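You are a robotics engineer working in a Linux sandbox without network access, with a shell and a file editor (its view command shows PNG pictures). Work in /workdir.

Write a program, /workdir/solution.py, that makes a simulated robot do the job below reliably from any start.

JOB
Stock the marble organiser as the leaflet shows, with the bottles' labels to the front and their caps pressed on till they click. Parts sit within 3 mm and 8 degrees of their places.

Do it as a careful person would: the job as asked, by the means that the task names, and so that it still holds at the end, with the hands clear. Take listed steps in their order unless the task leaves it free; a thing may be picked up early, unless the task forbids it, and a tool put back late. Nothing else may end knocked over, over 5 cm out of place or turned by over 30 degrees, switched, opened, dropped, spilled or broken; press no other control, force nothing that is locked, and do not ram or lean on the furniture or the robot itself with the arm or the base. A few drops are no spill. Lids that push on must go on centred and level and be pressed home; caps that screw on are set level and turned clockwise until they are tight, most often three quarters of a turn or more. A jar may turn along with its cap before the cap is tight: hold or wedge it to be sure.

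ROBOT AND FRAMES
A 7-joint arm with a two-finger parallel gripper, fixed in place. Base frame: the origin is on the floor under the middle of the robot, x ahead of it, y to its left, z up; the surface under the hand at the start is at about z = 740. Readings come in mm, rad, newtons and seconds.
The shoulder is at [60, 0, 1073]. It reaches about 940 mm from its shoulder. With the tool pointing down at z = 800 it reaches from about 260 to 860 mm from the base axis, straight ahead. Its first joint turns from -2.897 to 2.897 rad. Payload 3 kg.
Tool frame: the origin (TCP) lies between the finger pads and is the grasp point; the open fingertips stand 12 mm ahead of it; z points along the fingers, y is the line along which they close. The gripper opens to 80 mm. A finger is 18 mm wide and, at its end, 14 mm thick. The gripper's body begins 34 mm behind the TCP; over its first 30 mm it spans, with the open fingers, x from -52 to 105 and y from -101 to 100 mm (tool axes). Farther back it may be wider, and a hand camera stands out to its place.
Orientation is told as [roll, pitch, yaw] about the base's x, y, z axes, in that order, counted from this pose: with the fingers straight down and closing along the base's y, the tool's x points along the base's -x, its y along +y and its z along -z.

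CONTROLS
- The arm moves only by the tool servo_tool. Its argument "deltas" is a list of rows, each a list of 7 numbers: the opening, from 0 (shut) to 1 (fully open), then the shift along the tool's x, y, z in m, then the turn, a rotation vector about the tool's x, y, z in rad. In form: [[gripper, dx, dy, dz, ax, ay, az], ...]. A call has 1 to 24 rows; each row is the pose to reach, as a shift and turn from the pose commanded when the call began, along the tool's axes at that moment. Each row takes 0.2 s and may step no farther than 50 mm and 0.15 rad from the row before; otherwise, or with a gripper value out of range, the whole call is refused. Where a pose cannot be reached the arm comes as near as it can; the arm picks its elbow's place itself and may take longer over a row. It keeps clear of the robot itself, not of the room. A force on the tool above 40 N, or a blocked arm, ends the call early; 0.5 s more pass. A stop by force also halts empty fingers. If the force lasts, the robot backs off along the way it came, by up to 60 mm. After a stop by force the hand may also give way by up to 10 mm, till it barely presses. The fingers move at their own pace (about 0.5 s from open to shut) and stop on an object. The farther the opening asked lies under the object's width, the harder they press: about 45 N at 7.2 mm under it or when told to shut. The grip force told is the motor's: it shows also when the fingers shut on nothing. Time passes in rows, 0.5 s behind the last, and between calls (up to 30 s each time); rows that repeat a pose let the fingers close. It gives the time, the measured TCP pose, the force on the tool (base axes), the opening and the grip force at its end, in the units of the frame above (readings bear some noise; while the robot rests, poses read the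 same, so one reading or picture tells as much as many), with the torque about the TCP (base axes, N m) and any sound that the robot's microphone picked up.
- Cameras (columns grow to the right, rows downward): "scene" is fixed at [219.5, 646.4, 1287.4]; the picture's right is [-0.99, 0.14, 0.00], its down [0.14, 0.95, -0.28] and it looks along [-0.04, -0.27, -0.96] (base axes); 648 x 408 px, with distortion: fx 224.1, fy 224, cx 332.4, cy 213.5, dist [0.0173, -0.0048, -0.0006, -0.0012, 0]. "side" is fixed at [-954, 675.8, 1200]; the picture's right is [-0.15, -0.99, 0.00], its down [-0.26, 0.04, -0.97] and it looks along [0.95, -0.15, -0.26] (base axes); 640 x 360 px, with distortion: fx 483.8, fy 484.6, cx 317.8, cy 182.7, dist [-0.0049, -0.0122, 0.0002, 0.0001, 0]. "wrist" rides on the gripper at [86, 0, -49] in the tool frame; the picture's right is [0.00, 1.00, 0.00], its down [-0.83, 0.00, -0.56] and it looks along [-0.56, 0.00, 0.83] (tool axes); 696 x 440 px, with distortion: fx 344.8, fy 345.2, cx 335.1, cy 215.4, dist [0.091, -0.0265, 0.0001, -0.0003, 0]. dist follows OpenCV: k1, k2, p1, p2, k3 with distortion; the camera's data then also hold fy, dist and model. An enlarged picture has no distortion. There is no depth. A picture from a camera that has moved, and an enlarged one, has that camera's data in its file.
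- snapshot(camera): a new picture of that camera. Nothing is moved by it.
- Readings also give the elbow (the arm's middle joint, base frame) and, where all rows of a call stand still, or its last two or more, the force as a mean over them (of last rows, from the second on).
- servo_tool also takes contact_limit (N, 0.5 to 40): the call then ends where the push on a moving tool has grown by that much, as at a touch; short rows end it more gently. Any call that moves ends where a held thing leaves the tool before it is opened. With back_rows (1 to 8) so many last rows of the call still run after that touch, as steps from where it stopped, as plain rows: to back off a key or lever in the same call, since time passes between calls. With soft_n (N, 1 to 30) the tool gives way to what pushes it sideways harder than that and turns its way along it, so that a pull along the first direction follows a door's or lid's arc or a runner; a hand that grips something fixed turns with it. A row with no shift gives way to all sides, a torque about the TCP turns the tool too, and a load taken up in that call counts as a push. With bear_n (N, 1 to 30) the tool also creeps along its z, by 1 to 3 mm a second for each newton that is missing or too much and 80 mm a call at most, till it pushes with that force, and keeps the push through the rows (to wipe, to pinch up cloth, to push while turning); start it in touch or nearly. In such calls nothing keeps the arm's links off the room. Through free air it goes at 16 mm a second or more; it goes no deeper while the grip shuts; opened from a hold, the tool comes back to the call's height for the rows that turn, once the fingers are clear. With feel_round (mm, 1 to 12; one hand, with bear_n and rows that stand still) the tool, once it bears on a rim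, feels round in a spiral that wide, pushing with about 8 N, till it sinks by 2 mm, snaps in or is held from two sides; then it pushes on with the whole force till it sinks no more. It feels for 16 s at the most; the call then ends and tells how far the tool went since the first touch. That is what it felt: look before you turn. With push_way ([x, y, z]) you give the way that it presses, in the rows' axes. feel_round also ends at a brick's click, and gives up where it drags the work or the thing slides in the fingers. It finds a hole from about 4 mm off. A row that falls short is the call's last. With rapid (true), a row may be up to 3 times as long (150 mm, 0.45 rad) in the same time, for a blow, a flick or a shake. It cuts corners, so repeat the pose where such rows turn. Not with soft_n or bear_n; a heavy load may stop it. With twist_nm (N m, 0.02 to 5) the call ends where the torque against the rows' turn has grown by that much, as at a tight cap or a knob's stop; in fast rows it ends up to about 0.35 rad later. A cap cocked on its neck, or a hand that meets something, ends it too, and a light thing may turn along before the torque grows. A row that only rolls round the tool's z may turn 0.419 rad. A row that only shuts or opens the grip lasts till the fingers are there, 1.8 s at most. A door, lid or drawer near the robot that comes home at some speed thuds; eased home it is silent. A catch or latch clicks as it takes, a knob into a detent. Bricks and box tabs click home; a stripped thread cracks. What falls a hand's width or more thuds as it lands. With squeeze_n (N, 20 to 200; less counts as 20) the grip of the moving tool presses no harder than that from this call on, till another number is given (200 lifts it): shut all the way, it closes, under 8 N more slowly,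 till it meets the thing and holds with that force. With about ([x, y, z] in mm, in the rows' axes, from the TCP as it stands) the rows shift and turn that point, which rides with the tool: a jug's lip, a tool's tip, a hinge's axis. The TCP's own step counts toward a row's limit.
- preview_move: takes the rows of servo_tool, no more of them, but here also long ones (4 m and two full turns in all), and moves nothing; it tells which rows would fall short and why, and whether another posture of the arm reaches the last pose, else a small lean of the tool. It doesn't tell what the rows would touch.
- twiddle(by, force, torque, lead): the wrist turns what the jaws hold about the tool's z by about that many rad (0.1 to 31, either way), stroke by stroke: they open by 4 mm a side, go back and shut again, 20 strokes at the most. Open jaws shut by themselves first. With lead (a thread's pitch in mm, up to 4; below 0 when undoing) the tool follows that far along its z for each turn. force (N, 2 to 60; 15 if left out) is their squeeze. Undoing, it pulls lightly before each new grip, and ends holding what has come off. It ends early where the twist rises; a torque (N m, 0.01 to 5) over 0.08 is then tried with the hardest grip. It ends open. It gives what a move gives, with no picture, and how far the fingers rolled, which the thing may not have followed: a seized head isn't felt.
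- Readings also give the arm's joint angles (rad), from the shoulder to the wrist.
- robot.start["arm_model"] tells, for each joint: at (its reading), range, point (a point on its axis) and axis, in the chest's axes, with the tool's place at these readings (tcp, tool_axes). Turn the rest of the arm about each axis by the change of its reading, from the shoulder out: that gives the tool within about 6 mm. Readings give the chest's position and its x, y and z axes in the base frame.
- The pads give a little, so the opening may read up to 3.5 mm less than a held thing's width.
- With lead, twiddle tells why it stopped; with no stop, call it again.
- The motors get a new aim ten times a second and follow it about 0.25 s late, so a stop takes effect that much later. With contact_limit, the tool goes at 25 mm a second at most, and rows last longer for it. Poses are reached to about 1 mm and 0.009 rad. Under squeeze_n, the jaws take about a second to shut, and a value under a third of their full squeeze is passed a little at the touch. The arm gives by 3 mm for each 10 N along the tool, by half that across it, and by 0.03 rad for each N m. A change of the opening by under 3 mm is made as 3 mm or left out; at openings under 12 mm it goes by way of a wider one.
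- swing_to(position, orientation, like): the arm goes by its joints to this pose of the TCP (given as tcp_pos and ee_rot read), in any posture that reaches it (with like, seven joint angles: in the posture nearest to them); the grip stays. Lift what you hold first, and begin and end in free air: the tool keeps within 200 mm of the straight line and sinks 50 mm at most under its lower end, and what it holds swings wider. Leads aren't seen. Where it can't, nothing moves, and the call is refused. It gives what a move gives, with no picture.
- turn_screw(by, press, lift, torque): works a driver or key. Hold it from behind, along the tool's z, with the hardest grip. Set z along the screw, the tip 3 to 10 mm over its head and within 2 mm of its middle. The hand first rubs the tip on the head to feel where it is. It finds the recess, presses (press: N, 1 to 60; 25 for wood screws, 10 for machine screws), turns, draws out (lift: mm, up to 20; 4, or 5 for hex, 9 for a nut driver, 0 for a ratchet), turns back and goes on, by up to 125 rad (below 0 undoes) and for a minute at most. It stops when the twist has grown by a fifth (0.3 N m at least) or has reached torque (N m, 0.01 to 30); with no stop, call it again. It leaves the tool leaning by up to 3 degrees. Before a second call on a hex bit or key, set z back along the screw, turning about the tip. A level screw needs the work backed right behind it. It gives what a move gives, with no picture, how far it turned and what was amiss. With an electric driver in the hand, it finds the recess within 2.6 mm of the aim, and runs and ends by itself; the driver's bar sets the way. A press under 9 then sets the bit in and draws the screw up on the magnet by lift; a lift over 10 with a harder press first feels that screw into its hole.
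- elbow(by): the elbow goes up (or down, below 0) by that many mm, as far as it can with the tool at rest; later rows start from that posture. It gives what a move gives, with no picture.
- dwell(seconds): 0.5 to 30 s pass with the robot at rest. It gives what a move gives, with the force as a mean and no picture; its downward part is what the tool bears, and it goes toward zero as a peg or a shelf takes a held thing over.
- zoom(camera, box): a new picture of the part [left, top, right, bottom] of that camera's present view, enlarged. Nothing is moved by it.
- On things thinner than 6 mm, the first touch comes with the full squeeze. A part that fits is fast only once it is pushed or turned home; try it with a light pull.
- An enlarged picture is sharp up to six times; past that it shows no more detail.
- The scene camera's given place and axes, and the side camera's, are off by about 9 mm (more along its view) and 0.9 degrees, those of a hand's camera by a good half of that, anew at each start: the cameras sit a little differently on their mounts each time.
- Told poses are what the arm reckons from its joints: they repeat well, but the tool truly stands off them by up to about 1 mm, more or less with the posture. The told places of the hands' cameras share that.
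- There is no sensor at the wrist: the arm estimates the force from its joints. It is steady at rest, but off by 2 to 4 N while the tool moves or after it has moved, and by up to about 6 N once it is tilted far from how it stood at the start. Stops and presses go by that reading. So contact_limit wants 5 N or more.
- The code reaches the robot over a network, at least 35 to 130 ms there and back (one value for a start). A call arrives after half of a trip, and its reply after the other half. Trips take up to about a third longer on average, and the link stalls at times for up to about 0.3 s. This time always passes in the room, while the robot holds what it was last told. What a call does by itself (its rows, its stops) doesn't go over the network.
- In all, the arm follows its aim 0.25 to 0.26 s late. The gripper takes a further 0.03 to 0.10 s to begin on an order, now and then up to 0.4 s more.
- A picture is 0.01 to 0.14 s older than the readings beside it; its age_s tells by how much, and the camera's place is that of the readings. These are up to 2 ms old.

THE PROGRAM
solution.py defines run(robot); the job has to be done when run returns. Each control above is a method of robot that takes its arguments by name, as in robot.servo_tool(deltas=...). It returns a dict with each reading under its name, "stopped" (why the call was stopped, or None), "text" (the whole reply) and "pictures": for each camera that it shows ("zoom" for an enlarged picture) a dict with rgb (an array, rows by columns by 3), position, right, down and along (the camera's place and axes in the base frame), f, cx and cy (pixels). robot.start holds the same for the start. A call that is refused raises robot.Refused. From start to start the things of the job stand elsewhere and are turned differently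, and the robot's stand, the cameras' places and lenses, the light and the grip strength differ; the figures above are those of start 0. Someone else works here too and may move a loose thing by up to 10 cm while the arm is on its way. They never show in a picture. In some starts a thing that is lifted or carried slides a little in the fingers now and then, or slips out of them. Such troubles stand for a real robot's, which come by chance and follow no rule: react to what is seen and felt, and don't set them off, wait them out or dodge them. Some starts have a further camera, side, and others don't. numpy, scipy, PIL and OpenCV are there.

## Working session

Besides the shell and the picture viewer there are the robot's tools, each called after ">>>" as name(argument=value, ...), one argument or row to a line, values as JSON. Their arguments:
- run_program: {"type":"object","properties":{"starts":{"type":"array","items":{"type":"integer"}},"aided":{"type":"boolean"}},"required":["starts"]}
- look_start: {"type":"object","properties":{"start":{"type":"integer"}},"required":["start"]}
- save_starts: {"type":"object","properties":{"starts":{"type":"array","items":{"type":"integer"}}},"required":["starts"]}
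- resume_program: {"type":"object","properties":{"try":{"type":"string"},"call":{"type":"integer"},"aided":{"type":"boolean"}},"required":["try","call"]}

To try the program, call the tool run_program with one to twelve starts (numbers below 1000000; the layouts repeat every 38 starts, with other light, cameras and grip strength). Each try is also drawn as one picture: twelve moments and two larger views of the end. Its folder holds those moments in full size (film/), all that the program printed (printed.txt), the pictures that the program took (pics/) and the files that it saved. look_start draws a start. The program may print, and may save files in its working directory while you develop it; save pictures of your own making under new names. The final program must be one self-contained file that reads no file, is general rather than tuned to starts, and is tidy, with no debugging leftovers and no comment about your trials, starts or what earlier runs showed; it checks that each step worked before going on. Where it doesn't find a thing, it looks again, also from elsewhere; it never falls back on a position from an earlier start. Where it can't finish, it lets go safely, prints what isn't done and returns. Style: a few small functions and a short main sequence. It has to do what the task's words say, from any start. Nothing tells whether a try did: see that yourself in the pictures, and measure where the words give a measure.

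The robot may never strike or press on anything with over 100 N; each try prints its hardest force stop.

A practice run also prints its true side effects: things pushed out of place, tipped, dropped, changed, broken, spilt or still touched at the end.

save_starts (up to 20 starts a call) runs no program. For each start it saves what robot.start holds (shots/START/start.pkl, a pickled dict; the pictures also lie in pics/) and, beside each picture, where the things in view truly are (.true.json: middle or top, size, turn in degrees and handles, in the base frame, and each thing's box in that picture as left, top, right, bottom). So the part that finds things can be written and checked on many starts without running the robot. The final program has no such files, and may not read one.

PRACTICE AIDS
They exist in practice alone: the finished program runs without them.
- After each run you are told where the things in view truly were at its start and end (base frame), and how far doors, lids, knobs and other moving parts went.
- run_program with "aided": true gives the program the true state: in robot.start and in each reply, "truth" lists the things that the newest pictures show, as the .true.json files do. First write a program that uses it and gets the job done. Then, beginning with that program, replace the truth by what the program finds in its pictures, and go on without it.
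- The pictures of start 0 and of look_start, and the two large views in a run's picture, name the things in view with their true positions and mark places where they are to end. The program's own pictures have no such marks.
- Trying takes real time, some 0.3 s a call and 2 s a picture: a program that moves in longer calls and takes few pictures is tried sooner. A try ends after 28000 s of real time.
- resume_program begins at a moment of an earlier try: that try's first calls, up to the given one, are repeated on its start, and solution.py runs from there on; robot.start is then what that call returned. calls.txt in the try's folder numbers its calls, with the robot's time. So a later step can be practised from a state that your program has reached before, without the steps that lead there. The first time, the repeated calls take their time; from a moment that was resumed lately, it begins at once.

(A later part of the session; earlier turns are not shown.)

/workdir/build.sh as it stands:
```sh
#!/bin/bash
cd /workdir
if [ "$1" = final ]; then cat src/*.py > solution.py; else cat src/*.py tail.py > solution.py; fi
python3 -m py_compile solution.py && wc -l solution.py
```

```bash
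cd /workdir && cat src/g_arm.py src/h_job.py
```

```text
# ---------------------------------------------------------------- the arm

class Mishap(Exception):
    """A step did not work out."""


class Impasse(Mishap):
    """There is nothing that could be tried."""


class Arm:
    """Moves the tool to poses in the base frame and keeps the latest readings."""

    def __init__(self, robot):
        self.robot, self.heard, self.mount, self.bias = robot, '', np.eye(4), np.zeros(3)
        self.read(robot.start)
        self.aim, self.opening = self.pose, 80.0

    def read(self, reply):
        self.pose = shift(*reply['tcp_pos'])
        self.pose[:3, :3] = Rotation.from_euler('xyz', reply['ee_rot']).as_matrix() @ DOWN[:3, :3]
        self.gap, self.stopped = reply['finger_gap'], reply['stopped']
        self.gripping = self.gap > 1 and reply['finger_force'] > 8
        self.heard += str(reply.get('heard') or '')

    def servo(self, steps, **limits):
        """Runs rows and keeps track of the commanded pose; after a touch that lies on the rows' line."""
        rows = np.c_[np.full(len(steps), self.opening / 80), steps[:, :3] / 1000, steps[:, 3:]]
        self.read(self.robot.servo_tool(deltas=rows.tolist(), **limits))
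        way, went = steps[-1, :3], (inv(self.aim) @ self.pose)[:3, 3]
        self.aim = self.aim @ nudge(steps[-1] * (went @ way / (way @ way + 1e-9) if self.stopped else 1))
        if 'measured' in str(self.stopped) or norm((self.aim - self.pose)[:3, 3]) > 6:
            self.aim = self.pose

    def line(self, target, pace=40.0, **limits):
        """Goes straight to a pose in rows of at most pace mm; tells whether it got there without a stop."""
        way = np.r_[(inv(self.aim) @ target)[:3, 3], rotvec(inv(self.aim) @ target)]
        count = int(np.clip(np.ceil(max(norm(way[:3]) / pace, norm(way[3:]) / 0.1)), 1, 24))
        self.servo(np.outer(np.arange(1, count + 1) / count, way), **limits)
        return not self.stopped and norm((target - self.pose)[:3, 3]) < 4

    def swing(self, target, halvings=2):
        """Goes to a pose by the joints; a way that is refused is tried in halves."""
        joints = posture(np.array([self.aim, target]))
        try:
            self.read(self.robot.swing_to(
                position=target[:3, 3].tolist(), like=joints[1].tolist(),
                orientation=Rotation.from_matrix((target @ DOWN)[:3, :3]).as_euler('xyz').tolist()))
        except self.robot.Refused as refusal:
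            if not halvings:
                raise Mishap(refusal) from None
            halfway = link_poses(joints.mean(0, keepdims=True))[-1, 0]
            return self.swing(halfway, halvings - 1) and self.swing(target, halvings - 1)
        self.aim = self.pose if self.stopped else target
        return not self.stopped

    def glide(self, target):
        """Goes the way of a swing, but gently."""
        joints = posture(np.array([self.aim, target]))
        path = link_poses(np.linspace(*joints, 20))[-1]
        steps = inv(path[:-1]) @ path[1:]
        count = int(19 * max(norm(steps[:, :3, 3], axis=1).max() / 22, norm(rotvec(steps), axis=1).max() / 0.1)) + 1
        for part in np.array_split(link_poses(np.linspace(*joints, count + 1))[-1, 1:], count // 24 + 1):
            steps = inv(self.aim) @ part
            self.servo(np.c_[steps[:, :3, 3], rotvec(steps)])
            if self.stopped:
                self.aim = self.pose
                return False
        return norm((target - self.pose)[:3, 3]) < 4 or self.swing(target)

    def grip(self, opening):
        self.opening = float(np.clip(opening, 0, 80))
        self.servo(np.zeros((1, 6)), squeeze_n=20)

    def view(self):
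        picture = self.robot.snapshot(camera='wrist')['pictures']['wrist']
        view = View(picture, [apply(self.pose, block) for block in finger_blocks(self.gap, 1.5)], self.mount, self.bias)
        view.tool = self.pose
        return view


# ---------------------------------------------------------------- looking

# Where the tool stands for a survey, in the organiser's frame, and which way the camera faces (degrees).
SURVEY = [(0, -130, 90), (-330, -120, 90), (-200, -40, 180), (-200, 230, 180), (-330, 280, 270), (-300, 40, 0),
          (0, 230, 270), (300, 40, 180), (330, 280, 270), (200, 230, 0), (200, -40, 0), (330, -120, 90)]


class Bench:
    """What is known of the things on the table, and the arm that works among them."""

    def __init__(self, robot):
        self.robot, self.arm = robot, Arm(robot)
        self.organiser, self.leaflet, self.stand, self.parts = furnish()
        self.things = [self.organiser, self.leaflet, self.stand, *self.parts]
        self.done, self.given_up, self.surveys = set(), set(), 0
        self.grey = self.held = self.hold = self.source = None

    @property
    def loose(self):
        return [part for part in self.parts if part not in self.done | self.given_up]

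    def relief(self, *without):
        return Relief([thing for thing in self.things if thing not in (*without, self.held)])

    def look(self):
        view = self.arm.view()
        if self.grey is not None:
            view.name_colours(self.grey)
        if self.held:
            self.held.pose = self.arm.pose @ self.hold
        return view

    def travel(self, target):
        """Takes the hand, with what it holds, up, across and down to a pose."""
        arm, points = self.arm, hand_points(self.arm.gap)
        if self.held:
            points = np.r_[points, apply(self.hold, skin(self.held.blocks))]
        middle = self.organiser.pose @ standing(0, -20, 120, np.pi / 2) @ DOWN
        first, *stops = route(arm.aim, target, points, self.relief(), middle)
        move = arm.glide if self.held else arm.swing
        there = (first[2, 3] < arm.aim[2, 3] + 1 or arm.line(first, 20)) and all(move(stop) for stop in stops)
        if not (there and (stops[-1][2, 3] < target[2, 3] + 1 or arm.line(target, 20))):
            raise Mishap(f'stopped on the way ({arm.stopped})')

    def look_from(self, x, y, z, heading):
        """A view with the open hand upright at or near this place of the organiser's frame."""
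        if self.arm.gap < 75:
            self.arm.grip(80)
        pose = self.organiser.pose @ standing(x, y, z, np.radians(heading)) @ DOWN
        out = pose[:2, 3] - SHOULDER[:2]
        pose[:2, 3] = SHOULDER[:2] + unit(out) * np.clip(norm(out), 340, 760)
        poses = np.array([raised(pose, up) @ turn(z=yaw) for up in range(0, 240, 30) for yaw in (0, -0.3, 0.3, -0.6, 0.6)])
        self.travel(poses[(in_reach(poses) & (self.relief().room(poses, hand_points(80))[2] > 25)).argmax()])
        return self.look()

    def look_at(self, pose, headings, height):
        x, y, z = (inv(self.organiser.pose) @ pose)[:3, 3]
        back = 0.68 * (height + 49) - 86
        return [self.look_from(x - back * np.cos(np.radians(h)), y - back * np.sin(np.radians(h)), z + height, h)
                for h in headings]

    def survey(self):
        """Views of the whole table, each time from other places."""
        self.surveys += 1
        spread, height, swivel = [(1, 305, 0), (1.15, 240, 25), (0.85, 270, -25)][(self.surveys - 1) % 3]
        return [self.look_from(x * spread, y, height, heading + swivel) for x, y, heading in SURVEY]


def find_organiser(bench):
    """Finds the organiser roughly in the scene camera's picture, else by sweeping the hand's camera round."""
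    arm = bench.arm
    arm.line(raised(arm.aim, max(0, 1045 - arm.aim[2, 3])))
    guesses = [organiser_guess(View(bench.robot.snapshot(camera='scene')['pictures']['scene']), bench.organiser)]
    for bearing in (0, -0.6, 0.6, 1.2, -1.2):
        if guesses[-1][0] > 0.6:
            break
        arm.swing(shift(*SHOULDER[:2]) @ turn(z=bearing) @ shift(400, 0, 1045) @ DOWN)
        guesses.append(organiser_guess(arm.view(), bench.organiser))
    bench.organiser.pose = max(guesses, key=lambda guess: guess[0])[1]


def calibrate(bench, views):
    """Fits the organiser's pose and the way the hand's camera sits on its mount to the slab's edges."""
    spread = [8, 8, 0, 0, 0, 0.02, 6, 6, 6, 0.015, 0.015, 0.015]
    support = align(bench.organiser, views, bench.things, spread, (12, 8, 4, 3))
    if support < 0.6:
        raise Mishap('the organiser was not found')
    bench.arm.mount = inv(views[0].told) @ views[0].pose


def take_stock(bench):
    """Surveys the table and finds everything on it."""
    views = bench.survey()
    slopes = np.vstack([np.c_[view.tool[:3, :3], np.eye(3)[:, :2]] for view in views])
    bench.arm.bias[:2] = np.linalg.lstsq(slopes, np.hstack([(v.told - v.tool)[:3, 3] for v in views]), rcond=None)[0][3:]
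    for view in views:
        view.pose = view.told = shift(*-bench.arm.bias) @ view.told
    align(bench.organiser, views[:1], [], [25, 25, 0, 0, 0, 0.06], (0, 0, 4))
    calibrate(bench, views)
    bench.grey = table_grey(views, bench.organiser.pose)
    for view in views:
        view.name_colours(bench.grey)
    locate(bench, [bench.leaflet, *bench.parts], views)
    close = [bench.look_from(x, y, 135, h) for x, y, h in ((-50, 0, 0), (0, -20, 90), (50, 0, 180), (0, 20, 270))]
    calibrate(bench, views + close)
    if any(part.pose is None for part in bench.parts):
        locate(bench, [part for part in bench.parts if part.pose is None], views + bench.survey())


def face(bench, part, views):
    """Turns a bottle's pose so that its -y is the middle of its label."""
    if part.labelled:
        part.pose = part.pose @ turn(z=label_turn(part, views, bench.things))
        align(part, views, bench.things, [1, 1, 0, 0, 0, 0.25], (0, 4, 3))


def locate(bench, things, views):
    """Looks for some things in these views, the big ones first; those not found are left without a pose."""
    for thing in things:
        thing.pose = None
    for thing in sorted(things, key=lambda t: (t.closure, t.name == 'card', -np.ptp(t.corners, axis=0)[:2].prod())):
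        spot(thing, views, bench.things)
        if thing.pose is not None:
            face(bench, thing, views)
            if thing.name == 'card':
                bench.stand.pose = raised(thing.pose, -SLOT)


def strays(bench, view):
    """The loose parts that this view should show but that are not where they were."""
    missing = []
    for part in bench.loose:
        if part.pose is not None and part.name != 'card' and view.takes_in(part):
            share, seen = colour_share(part, [view], bench.things)
            if seen > 400 and share < 0.35 and align(replace(part), [view], [], [2, 2, 0, 0, 0, 0]) < 0.35:
                missing.append(part)
    return missing


def measure(bench, part, views):
    """Fits a part that is in or on its place; returns the share of its edges found."""
    guess, part.pose = part.pose, part.goal @ turn(z=yaw_of(inv(part.goal) @ part.pose))
    face(bench, part, views)
    spin = 0 if part.round else 0.03
    share = align(part, views, bench.things, [1.5, 1.5, 1, 0.02, 0.02, spin], (6, 4, 3))
    if share < 0.55:
        part.pose = guess
        share = align(part, views, bench.things, [4, 4, 7, 0.1, 0.12, 2 * spin], (0, 0, 5, 3))
    return share


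def sits(bench, part, views):
    """Tells whether a part sits in its place, well within the tolerance."""
    share, off, middle = measure(bench, part, views), inv(part.goal) @ part.pose, [0, 0, part.height / 2]
    askew = abs(yaw_of(off)) if part.labelled else 0
    return share > 0.45 and norm(apply(off, middle) - middle) < 2.8 and tilt_of(off) < 0.1 and askew < 0.09


def in_place(bench, part):
    return sits(bench, part, bench.look_at(raised(part.goal, part.height / 2), (55, 125), 110))


def find(bench, part, views):
    """Looks for a part that may lie any way up, in these views and then from close by."""
    others = [thing for thing in bench.things if thing is not part]
    share, pose, last = 0, None, [part.middle] if part.pose is not None else []
    for site in chain(last, islice(sites(part, views, others), 4)):
        share, pose = max((share, pose), any_way_up(part, views, others, site), key=lambda fit: fit[0])
        if share > 0.6:
            break
    if share > 0.3:
        part.pose, (x, y) = pose, (inv(bench.organiser.pose) @ pose)[:2, 2]
        views = views + bench.look_at(part.middle, np.degrees(np.arctan2(y, x)) + np.arange(0, 360, 90), 130)
        share, pose = any_way_up(part, views, others, part.middle)
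    part.pose = pose if share > 0.5 else None
    if part.pose is not None:
        part.pose = right_way_round(part, views, others)
        face(bench, part, views)


def search(bench, lost):
    """Looks round the place where a part last was; failing that, over the whole table."""
    if lost.pose is not None:
        views = bench.look_at(shift(*lost.middle[:2, 3], TABLE), (0, 90, 180, 270), 230)
        missing = {part for view in views for part in strays(bench, view)}
        locate(bench, [part for part in bench.loose if part in missing and part is not lost], views)
        if lost in missing or apart(lost.pose, lost.goal) > 15 or measure(bench, lost, views) < 0.55:
            find(bench, lost, views)
    if any(part.pose is None for part in bench.loose):
        views = bench.survey()
        locate(bench, [part for part in bench.loose if part.pose is None or part is not lost], views)
        for part in bench.loose:
            if part.pose is None:
                find(bench, part, views)


# ---------------------------------------------------------------- handling

TRIES = 12
SEATED = 4.5    # a part that bears no higher than this above its target has gone in


def take(bench, part, plan):
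    """Comes over a part, makes sure of where it is, grips it and lifts it."""
    arm, spread = bench.arm, np.array([2, 2, 0.1, 0, 0, 0 if part.round and tilt_of(part.pose) < 0.2 else 0.03])
    arm.grip(plan.opening)
    bench.travel(raised(part.pose @ plan.grasp, HOVER))
    views = [bench.look()]
    if align(part, views, bench.things, 2 * spread, pivot=part.middle) < 0.3 or strays(bench, views[0]):
        raise Mishap('things have moved')
    if not arm.line(part.pose @ plan.grasp, 5, contact_limit=7):
        raise Mishap('the fingers met something')
    views.append(bench.look())
    if align(part, views, bench.things, spread, (6, 3, 3), part.middle) < 0.3:
        raise Mishap('it has moved')
    arm.grip(0)
    if not max(1, plan.width - 4) < arm.gap < min(plan.width + 20, max(plan.width + 4, plan.opening - 12)):
        raise Mishap(f'the fingers closed to {arm.gap} mm')
    bench.held, bench.hold = part, lined_up(part, plan, inv(arm.pose) @ part.pose)
    bench.source = arm.pose @ bench.hold
    if not arm.line(raised(arm.aim, HOVER), 12):
        raise Mishap(f'stopped while lifting ({arm.stopped})')


def lined_up(part, plan, seen):
    """The part's pose in the hand once the fingers have centred and squared it."""
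    hold = inv(plan.hold)
    hold[[0, 2], 3] += (seen - inv(plan.grasp))[[0, 2], 3]
    return hold @ turn(z=yaw_of(plan.grasp @ seen) * part.round)


def way_out(pose):
    """The direction from which a part comes to a pose, and in which the hand leaves it."""
    return pose[:3, 2] if tilt_of(pose) < 0.2 else UP


def sink(bench, target, feel=False):
    """Lowers the held part till it bears; returns how far above the target it stays."""
    arm, hold, part, up = bench.arm, bench.hold, bench.held, way_out(target)

    def lower(height, pace, **limits):
        return arm.line(shift(*height * up) @ target @ inv(hold), pace, **limits)

    def above():
        return up @ (arm.pose @ hold - target)[:3, 3]

    if lower(30, 10):
        target = shift(*((arm.aim - arm.pose) @ hold)[:2, 3]) @ target
        if lower(15, 5, contact_limit=7):
            lower(0 if part.lean else -3, 1.5, contact_limit=9 if part.round else 6)
    if feel and arm.gripping and above() > SEATED:
        arm.servo(np.zeros((3, 6)), bear_n=8, feel_round=4, push_way=(-up @ arm.pose[:3, :3]).tolist())
    if not arm.gripping:
        raise Mishap('it slipped out')
    return above()


def set_in(bench, part, plan):
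    """Carries the held part over its place, sights that place, sets the part in and lets go."""
    arm, host = bench.arm, replace(part.host)
    others = [thing for thing in bench.things if thing is not part.host]
    bench.travel(raised(host.pose @ plan.target @ inv(bench.hold), 45))
    for feel in (False, True):
        if align(host, [bench.look()], others, [3, 3, 0.3, 0, 0, 0 if part.closure else 0.01], (6, 4, 3)) < 0.4:
            raise Mishap('its place is not to be seen')
        target = host.pose @ plan.target
        if sink(bench, target, feel) < SEATED:
            return let_go(bench)
        arm.line(raised(arm.aim, 15), 5)
        arm.line(raised(target @ inv(bench.hold), 45), 10)
    raise Mishap('it does not go in')


def park(bench):
    """Sets the held part down in the open, else where it came from, and lets go."""
    part = bench.held
    part.pose = bench.arm.pose @ bench.hold
    target = parking(part, bench.hold, bench.arm.gap, bench.relief(), bench.organiser.pose)
    target = bench.source if target is None else target
    bench.travel(raised(target @ inv(bench.hold), 45))
    sink(bench, target)
    let_go(bench)


def let_go(bench):
    arm, part = bench.arm, bench.held
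    part.pose, bench.held = arm.pose @ bench.hold, None
    arm.grip(arm.gap + 8)
    arm.line(shift(*HOVER * way_out(part.pose)) @ arm.aim, 10)


def press(bench, part):
    """Presses on a cap or lid with the shut fingers; tells whether it is home, by its click or its height."""
    arm, click = bench.arm, part.name == 'cap'
    top = shift(*part.pose[:2, 3], part.goal[2, 3] + part.height + 13)
    poses = np.array([top @ turn(z=yaw) @ DOWN for yaw in np.radians(np.arange(0, 360, 15))])
    costs = hand_costs(raised(poses, 6), 0, bench.relief(part))
    if not np.isfinite(costs).any():
        raise Mishap('there is no room to press it')
    pose = poses[costs.argmin()]
    arm.grip(0)
    bench.travel(raised(pose, 35))
    for force in (25, 40) if click else (15, 30):
        arm.line(raised(pose, 7), 6, contact_limit=7)
        arm.line(raised(pose, -8 - 0.6 * force), 2.5, contact_limit=force)
        level = abs(arm.pose[2, 3] - pose[2, 3])
        arm.line(raised(pose, 35), 10)
        if level < 1.2 or (click and 'snap' in arm.heard):
            return True
    return False


def recover(bench):
    """Empties the hand after a mishap and lifts it clear."""
    arm, part = bench.arm, bench.held
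    try:
        if part and arm.gripping:
            return park(bench)
    except Mishap:
        if arm.gripping:
            arm.line(raised(arm.aim, TABLE - replace(part, pose=arm.aim @ bench.hold).lowest), 5, contact_limit=6)
            return let_go(bench)
    if part:
        bench.held, pose = None, arm.pose @ bench.hold
        part.pose = standing(*pose[:2, 3], part.goal[2, 3] if apart(pose, part.goal) < 15 else TABLE, yaw_of(pose))
    if arm.gripping or part:
        arm.grip(max(arm.gap, part.grip[0] if part else 0) + 10)
    arm.line(raised(arm.aim, HOVER), 10)


def make_room(bench, part):
    """Parks a loose neighbour that keeps the hand from a part."""
    near = sorted((other for other in bench.loose if other is not part and other.pose is not None),
                  key=lambda other: apart(other.middle, part.middle) - 2 * other.middle[2, 3])
    for count, other in enumerate(near[:4], 1):
        plan = tumble(part, bench.relief(part, *near[:count])) and tumble(other, bench.relief(other))
        if plan:
            take(bench, other, plan)
            park(bench)
            return search(bench, other)
    raise Impasse('there is no room to grip it')


def transfer(bench, part):
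    """Takes a part to its place or does what has to come first; tells whether it is in its place."""
    if part.pose is None:
        raise Impasse('it is not to be seen')
    around = bench.relief(part)
    plan = (choose(part, around) if tilt_of(part.pose) < 0.5 else None) or tumble(part, around)
    if plan is None:
        return make_room(bench, part)
    bench.arm.heard = ''
    take(bench, part, plan)
    if plan.target is None:
        return park(bench)
    set_in(bench, part, plan)
    return (not part.closure or press(bench, part)) and in_place(bench, part)


def stock(bench, part):
    """Brings one part to its place, looking for it anew after each try that falls short."""
    bench.done.discard(part)
    impasses = 0
    for attempt in range(TRIES):
        try:
            if attempt or part.pose is None:
                search(bench, part)
            if transfer(bench, part):
                return bench.done.add(part)
        except Mishap as mishap:
            print(f'{part.name}: {mishap}')
            recover(bench)
            impasses += isinstance(mishap, Impasse)
        if impasses == 3:
            break
    bench.given_up.add(part)


def close_up(bench, closure):
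    """Makes a closure one thing with its host, and sets that anew if it has turned or shifted."""
    host = closure.host
    host.blocks = host.blocks + [block + closure.place for block in closure.blocks if block[1, 0, 2] + closure.place[2] > host.height + 2]
    host.marks, closure.pose = host.marks if host.labelled else None, None
    if not in_place(bench, host):
        stock(bench, host)


def inspect(bench):
    """Looks over the stocked organiser and sets anew what has been disturbed."""
    views = bench.look_at(bench.organiser.pose, (50, 90, 130), 200)
    for part in bench.parts:
        if part in bench.done and not part.closure and not (sits(bench, part, views) or in_place(bench, part)):
            stock(bench, part)


def run(robot):
    bench = Bench(robot)
    try:
        find_organiser(bench)
        take_stock(bench)
        for part in bench.parts:
            if not part.closure or part.host in bench.done:
                stock(bench, part)
            if part.closure and part in bench.done:
                close_up(bench, part)
        inspect(bench)
    except (Mishap, robot.Refused) as mishap:
        print(f'Giving up: {mishap}')
        if bench.held:
            recover(bench)
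    left = [part.name for part in bench.parts if part not in bench.done]
    print('Not done: ' + ', '.join(left) if left else 'The organiser is stocked.')
```

```bash
cd /workdir && cat tail.py drop3.py drop2.py lg.sh ev2.py ed.py
```

```text
# ---- development aids
import pickle as _pk, time as _tm, traceback as _tb, os as _os
_log = open('log.txt', 'w', buffering=1)
_rec = []
_n = {'call': 0, 'pic': 0, 't': 0.0, 'bench': None}
np.set_printoptions(precision=1, suppress=True, linewidth=200)
def L(*a): print(f"[{_n['call']} t={_n['t']:.0f} cpu={_tm.process_time():.0f}]", *a, file=_log)
def P(p):
    return 'None' if p is None else f"{p[:3,3]} rv{np.degrees(rotvec(p))}"
def PT(p): return f"{p[:3,3]} rpy{np.degrees(Rotation.from_matrix((p@DOWN)[:3,:3]).as_euler('xyz'))}"
class _Robot:
    def __init__(s, r): s.r, s.start, s.Refused = r, r.start, r.Refused
    def __getattr__(s, name):
        def call(**k):
            _n['call'] += 1
            try: rep = getattr(s.r, name)(**k)
            except s.r.Refused as e:
                L('   REFUSED', name, e); raise
            _n['t'] = rep.get('time_s', _n['t'])
            if name in ('snapshot', 'zoom'):
                b = _n['bench']; L('   ', name, k.get('camera'))
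                _rec.append(dict(call=_n['call'], camera=k.get('camera'), truth=rep.get('truth'), tool=b.arm.pose, gap=b.arm.gap, poses=[t.pose for t in b.things], stack=[f.name for f in _tb.extract_stack()],
                                 held=b.things.index(b.held) if b.held else None, hold=b.hold, part=_n.get('part')))
                tr = rep.get('truth') or ()
                for t in (tr['things'] if isinstance(tr, dict) else tr):
                    if b.held and abs(t['size'][0] - np.ptp(b.held.corners[:, 0])) < 1.5 and norm(np.array(t['centre']) - b.arm.pose[:3, 3]) < 90:
                        mid = apply(b.arm.pose @ b.hold, [0, 0, b.held.corners[:, 2].max() / 2 + .3])
                        if norm(mid - t['centre']) < 40: L('  TRUE in hand', t['name'], 'off', (np.array(t['centre']) - mid) @ b.arm.pose[:3, :3], 'tilt', t.get('tilt'), 'yaw', t['yaw'], 'exp', P(b.arm.pose @ b.hold))
            else:
                extra = {a: b for a, b in k.items() if a not in ('deltas', 'position', 'orientation', 'like')}
                L('   ', name[:5], len(k.get('deltas', ())), extra or '', np.array(rep['tcp_pos']), np.degrees(rep['ee_rot']), 'F', np.array(rep['ft_force']), 'gap', rep['finger_gap'], rep['finger_force'],
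                  'STOP ' + str(rep['stopped']) if rep['stopped'] else '', 'HEARD ' + str(rep['heard']) if rep.get('heard') else '')
            return rep
        return call
def _draw(view, things):
    im = cv2.resize(np.uint8(view.image[:, :, ::-1] ** (1 / 2.2) * 255), None, fx=2, fy=2, interpolation=cv2.INTER_CUBIC)
    for t, col in things:
        if t.pose is None: continue
        p, n = outline(view, t, [])
        for q in view.project(apply(t.pose, p)): cv2.circle(im, tuple(np.int32(((q + .5) * 2 - .5).round())), 1, col, -1)
    return im
_align, _depth = align, [0]
def align(thing, views, others, spread, widths=(0, 4, 3), pivot=None):
    before = replace(thing)
    s = _align(thing, views, others, spread, widths, pivot)
    if not _depth[0]:
        _n['pic'] += 1
        d = inv(before.pose if pivot is None else pivot) @ thing.pose @ inv(before.pose) @ (before.pose if pivot is None else pivot)
        L(f" align#{_n['pic']} {thing.name} n={len(views)} s={s:.2f} d={P(d)} -> {P(thing.pose)}")
        if len(views) <= 2:
            cv2.imwrite(f"a{_n['pic']:03d}.jpg", np.hstack([_draw(v, [(before, (255, 128, 0)), (thing, (0, 0, 255))]) for v in views]), [cv2.IMWRITE_JPEG_QUALITY, 88])
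    return s
def _wrap(name, quiet=False, show=lambda r, *a, **k: r):
    f = globals()[name]
    def g(*a, **k):
        if not quiet: L(name.upper(), *[x.name for x in a if isinstance(x, Thing)])
        _depth[0] += quiet
        if name == 'stock': _n['part'] = a[0].things.index(a[1])
        try: r = f(*a, **k)
        finally: _depth[0] -= quiet
        out = show(r, *a, **k)
        if out is not None: L(' ', name, '->', out)
        return r
    globals()[name] = g
_wrap('spot', True, lambda r, t, *a: f"{t.name} {r:.2f} {P(t.pose)}")
_wrap('strays', True, lambda r, *a: [p.name for p in r] or None)
_wrap('choose', True, lambda r, *a, **k: r and f"staged={r.target is None} grasp {PT(r.grasp)} open {r.opening:.0f} target {P(r.target)}")
def _truth_near(t, pose):
    if pose is None: return ''
    m = replace(t, pose=pose).middle[:3, 3]
    c = [x for r in _rec[-4:] if r['truth'] for x in (r['truth']['things'] if isinstance(r['truth'], dict) else r['truth']) if abs(x['size'][0] - np.ptp(t.corners[:, 0])) < 1.5 and (not t.labelled or t.name.split()[0] in x['name']) and norm(x['centre'] - m) < 60]
    x = c and min(c, key=lambda x: norm(x['centre'] - m))
    return f"mid {m} tilt {np.degrees(tilt_of(pose)):.0f} low {replace(t, pose=pose).lowest - TABLE:.0f}" + (f" TRUE off {m - x['centre']} tilt {x['tilt']}" if x else '')
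_wrap('any_way_up', True, lambda r, t, v, *a: f"{t.name} n={len(v)} s={r[0]:.2f} {_truth_near(t, r[1])}")
_wrap('find', False, lambda r, b, t, *a: f"{t.name} {_truth_near(t, t.pose) or 'LOST'}")
_wrap('tumble', True, lambda r, t, *a: r and f"tool tilt {np.degrees(tilt_of(t.pose @ r.grasp @ DOWN)):.0f} grasp {PT(r.grasp)} width {r.width:.0f} open {r.opening:.0f}")
_wrap('parking', True, lambda r, t, h, *a: 'NOWHERE' if r is None else f"{P(r)} tilt {np.degrees(tilt_of(r)):.0f} tool tilt {np.degrees(tilt_of(r @ inv(h) @ DOWN)):.0f}")
_wrap('label_turn', True, lambda r, *a: f"{np.degrees(r):.1f}")
for _f in ("make_room", "take", 'set_in', 'park', 'press', 'in_place', 'sits', 'search', 'recover', 'sink', 'stock', 'inspect'):
    if _f in globals(): _wrap(_f)
_line = Arm.line
def _line2(self, target, *a, **k):
    r = _line(self, target, *a, **k); b = _n['bench']
    if b.held and _tb.extract_stack()[-2].name == 'lower': L('     resid', np.array2string(((self.pose - self.aim) @ b.hold)[:3, 3], precision=2))
    return r
Arm.line = _line2
_run = run
import builtins as _bi
def print(*a, **k):
    if 'file' not in k: L('PRINT', *a)
    _bi.print(*a, **k)
_Bench = Bench.__init__
def _init(self, robot): _Bench(self, robot); _n['bench'] = self
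Bench.__init__ = _init
def run(robot):
    try: _run(_Robot(robot))
    except Exception:
        print(_tb.format_exc()[-300:]); L(_tb.format_exc())
    b = _n['bench']
    _pk.dump([(t.name, t.pose) for t in b.things] + [('mount', b.arm.mount)], open('end.pkl', 'wb'))
    _pk.dump(dict(rec=_rec, mount=b.arm.mount, bias=b.arm.bias, grey=b.grey), open('rec.pkl', 'wb'))
    print('calls', _n['call'], 'sim', _n['t'], 'cpu', round(_tm.process_time()))

_set_in, _dropped = set_in, set()
def set_in(bench, part, plan):
    arm = bench.arm
    if part in _dropped: return _set_in(bench, part, plan)
    _dropped.add(part)
    rel = bench.relief(); spot_ = next(free_spots(55, bench.organiser.pose, rel, bench.organiser.pose))
    out = np.arctan2(spot_[1], spot_[0] - 60)
    at = min((standing(*spot_[:2], TABLE + 12, out + k * np.pi / 2 + int(bench.organiser.pose[0, 3]) % 3) @ turn(x=0.3) @ inv(bench.hold) for k in (1, -1)), key=lambda p: abs(flat_posture(p[None])[0][0, 6] + .8))
    bench.travel(at); arm.grip(80)
    raise Mishap('DROPPED on purpose')
_stock = stock
TRIES = 8
def stock(bench, part):
    if part.name == 'card': _stock(bench, part)

_set_in, _dropped, _rng = set_in, set(), []
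DROP_P, DROP_TILT, DROP_ONLY = 1.0, 0.5, None
def set_in(bench, part, plan):
    if not _rng: _rng.append(np.random.default_rng(int(abs(bench.organiser.pose[0, 3] * 1000)) % 9973))
    rng, arm = _rng[0], bench.arm
    if part in _dropped or (DROP_ONLY and bench.parts.index(part) not in DROP_ONLY) or rng.random() > DROP_P:
        _dropped.add(part); return _set_in(bench, part, plan)
    _dropped.add(part)
    end = raised(part.host.pose @ plan.target @ inv(bench.hold), 45); u = rng.uniform(0.05, 0.6)
    at = link_poses(np.linspace(*posture(np.array([arm.aim, end])), 101)[int(100 * u)][None])[-1, 0]
    rel = bench.relief(); pts = np.r_[hand_points(arm.gap), apply(bench.hold, skin(part.blocks))]
    at = at @ turn(*rng.uniform(-DROP_TILT, DROP_TILT, 2)); at[2, 3] = TABLE + 80
    while min(rel.room(at[None], pts)[2, 0], apply(at, pts)[:, 2].min() - TABLE - 30) < 22: at = raised(at, 10)
    bench.travel(at)
    arm.opening = 80; arm.servo(np.outer([1, 2], [*rng.uniform(-8, 8, 2), 0, 0, 0, 0]))
    raise Mishap('DROPPED on purpose')
lg () 
{ 
    grep -v 'label_turn' runs/$1/log.txt | awk -F'[][ ]' -v a=$2 -v b=$3 '$2>=a && $2<=b' | sed 's/ cpu=[0-9]*//; s/  */ /g; s/stopped in row/row/; s/the force on the tool changed.*/TOUCH/' | cut -c1-${4:-190}
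}
import sys,re
for d in sys.argv[1:]:
    print('==',d)
    for l in open(d+'/log.txt'):
        l=re.sub(r' t=\d+ cpu=\d+','',l.rstrip()); l=re.sub(r' +',' ',l)
        if re.search(r'PRINT|find ->|tumble ->|parking ->|REFUSED|Traceback|STOP.*(40|block)',l):
            l=re.sub(r'grasp .*width','w',l); l=re.sub(r'parking -> (\[.*?\]) rv\[.*?\]',r'parking \1',l); print(l[:150])
def sub(p,a,b,n=1):
    p='/workdir/src/'+p if '/' not in p and p[1]=='_' else p
    s=open(p).read(); assert a in s,(p,a); open(p,'w').write(s.replace(a,b) if n==0 else s.replace(a,b,n))
def cut(p,a,b,new):
    p='/workdir/src/'+p; s=open(p).read(); i=s.index(a); j=s.index(b,i) if b else len(s); open(p,'w').write(s[:i]+new+s[j:])
```

```bash
cd /workdir && ./build.sh && cat drop3.py >> solution.py && ls runs | tail -5
```

```text
1522 solution.py
021_start1
021_start2
022_start12
022_start14
022_start2
```

>>> run_program(
  starts=[2,12,14],
  aided=true,
)

```text
start 2: the program ran to its end; ended at 325 s after 155 calls; force stops 0; side effects: none; picture: runs/023_start2/film.png
truly, at the start (base frame, mm): small shampoo bottle middle [505.0, 225.0, 774.0], turned -76.0 degrees; small conditioner bottle middle [481.0, 157.0, 774.0], turned 148.0 degrees; small bath gel bottle middle [413.0, 329.0, 774.0], turned -100.0 degrees; small lotion bottle middle [413.0, 258.0, 774.0], turned -52.0 degrees; dental kit carton middle [716.0, 212.0, 757.0], turned -119.0 degrees; comb carton middle [595.0, 261.0, 760.0], turned 89.0 degrees; shower cap carton middle [635.0, -361.0, 766.0], turned 8.0 degrees; sewing kit carton middle [400.0, -327.0, 762.0], turned -115.0 degrees; smoked glass middle [595.0, -279.0, 779.0], turned -101.0 degrees; smoked glass middle [601.0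, -486.0, 779.0], turned 61.0 degrees; cotton pad jar middle [370.0, -432.0, 762.0], turned 57.0 degrees; bamboo lid middle [516.0, -320.0, 752.0], turned 100.0 degrees; bath salts jar middle [456.0, -525.0, 767.0], turned 176.0 degrees; cork stopper middle [321.0, -205.0, 750.0], turned 151.0 degrees; welcome card middle [470.0, -475.0, 772.0], turned 0.0 degrees; black bottle cap middle [477.0, 388.0, 748.0], turned -62.0 degrees
truly, at the end (base frame, mm): small shampoo bottle middle [505.0, 225.0, 774.0], turned -76.0 degrees; small conditioner bottle middle [481.0, 157.0, 774.0], turned 148.0 degrees; small bath gel bottle middle [413.0, 329.0, 774.0], turned -100.0 degrees; small lotion bottle middle [413.0, 258.0, 774.0], turned -52.0 degrees; dental kit carton middle [716.0, 212.0, 757.0], turned -119.0 degrees; comb carton middle [595.0, 261.0, 760.0], turned 89.0 degrees; shower cap carton middle [635.0, -361.0, 766.0], turned 8.0 degrees; sewing kit carton middle [400.0, -327.0, 762.0], turned -115.0 degrees; smoked glass middle [595.0, -279.0, 779.0], turned -101.0 degrees; smoked glass middle [601.0, -486.0, 779.0], turned 61.0 degrees; cotton pad jar middle [370.0, -432.0, 762.0], turned 57.0 degrees; bamboo lid middle [516.0, -320.0, 752.0], turned 100.0 degrees; bath salts jar middle [456.0, -525.0, 767.0], turned 176.0 degrees; cork stopper middle [321.0, -205.0, 750.0], turned 151.0 degrees; welcome card middle [484.0, -148.0, 774.0], turned -90.0 degrees; black bottle cap middle [477.0, 388.0, 748.0], turned -62.0 degrees
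card: DROPPED on purpose
Not done: shampoo bottle, conditioner bottle, bath gel bottle, lotion bottle, cap, cap, cap, cap, glass, glass, dental kit, comb, shower cap, sewing kit, cotton pad jar, bath salts jar, bamboo lid, cork
calls 155 sim 325.4 cpu 48

start 12: the program ran to its end; ended at 511 s after 255 calls; force stops 0; side effects: none; picture: runs/023_start12/film.png
truly, at the start (base frame, mm): small shampoo bottle middle [285.0, 568.0, 774.0], turned -34.0 degrees; small conditioner bottle middle [244.0, 497.0, 774.0], turned -116.0 degrees; small bath gel bottle middle [152.0, 615.0, 774.0], turned -48.0 degrees; small lotion bottle middle [249.0, 614.0, 774.0], turned 22.0 degrees; dental kit carton middle [50.0, 630.0, 757.0], turned -118.0 degrees; comb carton middle [201.0, 727.0, 760.0], turned -111.0 degrees; shower cap carton middle [329.0, 243.0, 766.0], turned -48.0 degrees; sewing kit carton middle [714.0, 211.0, 762.0], turned -129.0 degrees; smoked glass middle [718.0, 87.0, 779.0], turned -3.0 degrees; smoked glass middle [579.0, 112.0, 779.0], turned 151.0 degrees; cotton pad jar middle [596.0, 449.0, 762.0], turned 67.0 degrees; bamboo lid middle [806.0, 133.0, 752.0], turned -88.0 degrees; bath salts jar middle [706.0, 319.0, 767.0], turned 64.0 degrees; cork stopper middle [615.0, -10.0, 750.0], turned -59.0 degrees; welcome card middle [774.0, 32.0, 772.0], turned 45.0 degrees; black bottle cap middle [88.0, 509.0, 748.0], turned -22.0 degrees
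truly, at the end (base frame, mm): small shampoo bottle middle [285.0, 568.0, 774.0], turned -34.0 degrees; small conditioner bottle middle [244.0, 497.0, 774.0], turned -116.0 degrees; small bath gel bottle middle [152.0, 615.0, 774.0], turned -48.0 degrees; small lotion bottle middle [249.0, 614.0, 774.0], turned 22.0 degrees; dental kit carton middle [50.0, 630.0, 757.0], turned -118.0 degrees; comb carton middle [201.0, 727.0, 760.0], turned -111.0 degrees; shower cap carton middle [329.0, 243.0, 766.0], turned -48.0 degrees; sewing kit carton middle [714.0, 211.0, 762.0], turned -129.0 degrees; smoked glass middle [718.0, 87.0, 779.0], turned -3.0 degrees; smoked glass middle [579.0, 112.0, 779.0], turned 151.0 degrees; cotton pad jar middle [596.0, 449.0, 762.0], turned 67.0 degrees; bamboo lid middle [806.0, 133.0, 752.0], turned -88.0 degrees; bath salts jar middle [706.0, 319.0, 767.0], turned 64.0 degrees; cork stopper middle [615.0, -10.0, 750.0], turned -59.0 degrees; welcome card middle [406.0, 639.0, 741.0], turned -140.0 degrees; black bottle cap middle [88.0, 509.0, 748.0], turned -22.0 degrees
card: DROPPED on purpose
solution.py:1481: UserWarning: Gimbal lock detected. Setting third angle to zero since it is not possible to uniquely determine all angles.
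  out = show(r, *a, **k)
card: the fingers met something
Not done: shampoo bottle, conditioner bottle, bath gel bottle, lotion bottle, cap, cap, cap, cap, glass, glass, dental kit, comb, shower cap, sewing kit, card, cotton pad jar, bath salts jar, bamboo lid, cork
calls 255 sim 511.4 cpu 86

start 14: the program ran to its end; ended at 578 s after 250 calls; force stops 0; side effects: none; picture: runs/023_start14/film.png
truly, at the start (base frame, mm): small shampoo bottle middle [387.0, -224.0, 774.0], turned -111.0 degrees; small conditioner bottle middle [478.0, -318.0, 774.0], turned 111.0 degrees; small bath gel bottle middle [530.0, -78.0, 774.0], turned -141.0 degrees; small lotion bottle middle [470.0, -151.0, 774.0], turned -41.0 degrees; dental kit carton middle [685.0, -135.0, 757.0], turned 124.0 degrees; comb carton middle [598.0, -241.0, 760.0], turned 76.0 degrees; shower cap carton middle [-23.0, -550.0, 766.0], turned -43.0 degrees; sewing kit carton middle [92.0, -781.0, 762.0], turned -148.0 degrees; smoked glass middle [363.0, -810.0, 779.0], turned 116.0 degrees; smoked glass middle [64.0, -714.0, 779.0], turned -112.0 degrees; cotton pad jar middle [-129.0, -726.0, 762.0], turned 54.0 degrees; bamboo lid middle [-149.0, -617.0, 752.0], turned -12.0 degrees; bath salts jar middle [202.0, -692.0, 767.0], turned 127.0 degrees; cork stopper middle [49.0, -403.0, 750.0], turned 162.0 degrees; welcome card middle [-39.0, -704.0, 772.0], turned -45.0 degrees; black bottle cap middle [588.0, -65.0, 748.0], turned -159.0 degrees
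truly, at the end (base frame, mm): small shampoo bottle middle [387.0, -224.0, 774.0], turned -111.0 degrees; small conditioner bottle middle [478.0, -318.0, 774.0], turned 111.0 degrees; small bath gel bottle middle [530.0, -78.0, 774.0], turned -141.0 degrees; small lotion bottle middle [470.0, -151.0, 774.0], turned -41.0 degrees; dental kit carton middle [685.0, -135.0, 757.0], turned 124.0 degrees; comb carton middle [598.0, -241.0, 760.0], turned 76.0 degrees; shower cap carton middle [-23.0, -550.0, 766.0], turned -43.0 degrees; sewing kit carton middle [92.0, -781.0, 762.0], turned -148.0 degrees; smoked glass middle [363.0, -810.0, 779.0], turned 116.0 degrees; smoked glass middle [64.0, -714.0, 779.0], turned -112.0 degrees; cotton pad jar middle [-129.0, -726.0, 762.0], turned 54.0 degrees; bamboo lid middle [-149.0, -617.0, 752.0], turned -12.0 degrees; bath salts jar middle [202.0, -692.0, 767.0], turned 127.0 degrees; cork stopper middle [49.0, -403.0, 750.0], turned 162.0 degrees; welcome card middle [524.0, 67.0, 741.0], turned 50.0 degrees; black bottle cap middle [588.0, -65.0, 748.0], turned -159.0 degrees
card: DROPPED on purpose
card: things have moved
card: the fingers met something
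card: things have moved
card: things have moved
card: things have moved
card: things have moved
Not done: shampoo bottle, conditioner bottle, bath gel bottle, lotion bottle, cap, cap, cap, cap, glass, glass, dental kit, comb, shower cap, sewing kit, card, cotton pad jar, bath salts jar, bamboo lid, cork
calls 250 sim 578.0 cpu 109
```

```bash
cd /workdir && python3 ev2.py runs/023_start2 runs/023_start12 runs/023_start14
```

```text
== runs/023_start2
[46] PRINT card: DROPPED on purpose
[64] find -> card mid [615.1 482.7 741.3] tilt 90 low -1 TRUE off [ 0.1 -0.3 0.3] tilt 90
[64] tumble -> tool tilt 1 w 56 open 72
[71] parking [370.1 427. 744.8] tilt 90 tool tilt 6
[94] find -> card mid [369.2 454.6 741. ] tilt 90 low -1 TRUE off [ 0.2 -0.4 0. ] tilt 90
[94] tumble -> tool tilt 48 w 64 open 80
[101] parking [565.1 469.8 740. ] tilt 0 tool tilt 42
[127] find -> card mid [564.4 467.6 768.1] tilt 2 low 0 TRUE off [ 0.4 -0.4 0.1] tilt 3
[155] PRINT Not done: shampoo bottle, conditioner bottle, bath gel bottle, lotion bottle, cap, cap, cap, cap, glass, glass, dental kit, comb, shower c
[155] PRINT calls 155 sim 325.4 cpu 48
== runs/023_start12
[46] PRINT card: DROPPED on purpose
[64] find -> card mid [419.7 657.8 741. ] tilt 89 low -1 TRUE off [-0.3 -0.2 0. ] tilt 90
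[64] tumble -> tool tilt 1 w 64 open 80
[68] PRINT card: the fingers met something
[85] find -> card mid [419.8 657.7 741. ] tilt 90 low -1 TRUE off [-0.2 -0.3 0. ] tilt 90
[85] tumble -> tool tilt 0 w 64 open 80
[92] parking [427.9 622.2 741.5] tilt 84 tool tilt 6
[115] find -> card mid [407.2 640.1 741.1] tilt 90 low -1 TRUE off [0.2 0.1 0.1] tilt 90
[115] tumble -> tool tilt 0 w 56 open 72
[122] parking [424.6 618.6 743.2] tilt 90 tool tilt 3
[145] find -> card mid [406.2 639.3 741.2] tilt 90 low -0 TRUE off [0.2 0.3 0.2] tilt 90
[145] tumble -> tool tilt 0 w 56 open 72
[152] parking [424.6 618.6 744.8] tilt 90 tool tilt 6
[175] find -> card mid [405.6 639.2 741.1] tilt 90 low -1 TRUE off [-0.4 0.2 0.1] tilt 90
[175] tumble -> tool tilt 0 w 56 open 72
[182] parking [424.6 618.6 744.8] tilt 90 tool tilt 6
[205] find -> card mid [406.8 639.7 741. ] tilt 90 low -1 TRUE off [-0.2 -0.3 -0. ] tilt 90
[205] tumble -> tool tilt 0 w 56 open 72
[212] parking [424.6 618.6 744.8] tilt 90 tool tilt 6
[235] find -> card mid [405.9 639.3 741.1] tilt 90 low -1 TRUE off [-0.1 0.3 0.1] tilt 90
[235] tumble -> tool tilt 0 w 56 open 72
[242] parking [424.6 618.6 744.8] tilt 90 tool tilt 6
[255] PRINT Not done: shampoo bottle, conditioner bottle, bath gel bottle, lotion bottle, cap, cap, cap, cap, glass, glass, dental kit, comb, shower c
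[255] PRINT calls 255 sim 511.4 cpu 86
== runs/023_start14
[47] PRINT card: DROPPED on purpose
[65] find -> card mid [544.4 27.8 741. ] tilt 90 low -1 TRUE off [ 0.4 -0.2 -0. ] tilt 90
[65] tumble -> tool tilt 30 w 64 open 80
[69] PRINT card: things have moved
[86] find -> card mid [544.3 27.8 741. ] tilt 90 low -1 TRUE off [ 0.3 -0.2 0. ] tilt 90
[86] tumble -> tool tilt 24 w 64 open 80
[91] PRINT card: the fingers met something
[109] find -> card mid [544.4 27.8 741.1] tilt 90 low -1 TRUE off [ 0.4 -0.2 0.1] tilt 90
[109] tumble -> tool tilt 30 w 64 open 80
[113] PRINT card: things have moved
[130] find -> card mid [544.4 27.7 741.1] tilt 90 low -1 TRUE off [ 0.4 -0.3 0.1] tilt 90
[130] tumble -> tool tilt 30 w 64 open 80
[134] PRINT card: things have moved
[151] find -> card mid [544.4 27.9 741. ] tilt 90 low -1 TRUE off [ 0.4 -0.1 0. ] tilt 90
[151] tumble -> tool tilt 30 w 64 open 80
[155] PRINT card: things have moved
[172] find -> card mid [544.3 27.9 741.2] tilt 90 low -0 TRUE off [ 0.3 -0.1 0.2] tilt 90
[172] tumble -> tool tilt 30 w 64 open 80
[176] PRINT card: things have moved
[193] find -> card LOST
[225] find -> card mid [544.6 27.8 741.2] tilt 90 low -1 TRUE off [ 0.6 -0.2 0.2] tilt 90
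[225] tumble -> tool tilt 30 w 64 open 80
[233] parking [547.7 46.1 740. ] tilt 0 tool tilt 60
[250] PRINT Not done: shampoo bottle, conditioner bottle, bath gel bottle, lotion bottle, cap, cap, cap, cap, glass, glass, dental kit, comb, shower c
[250] PRINT calls 250 sim 578.0 cpu 109
```

```bash
cd /workdir && ./build.sh
```

```text
1522 solution.py
```

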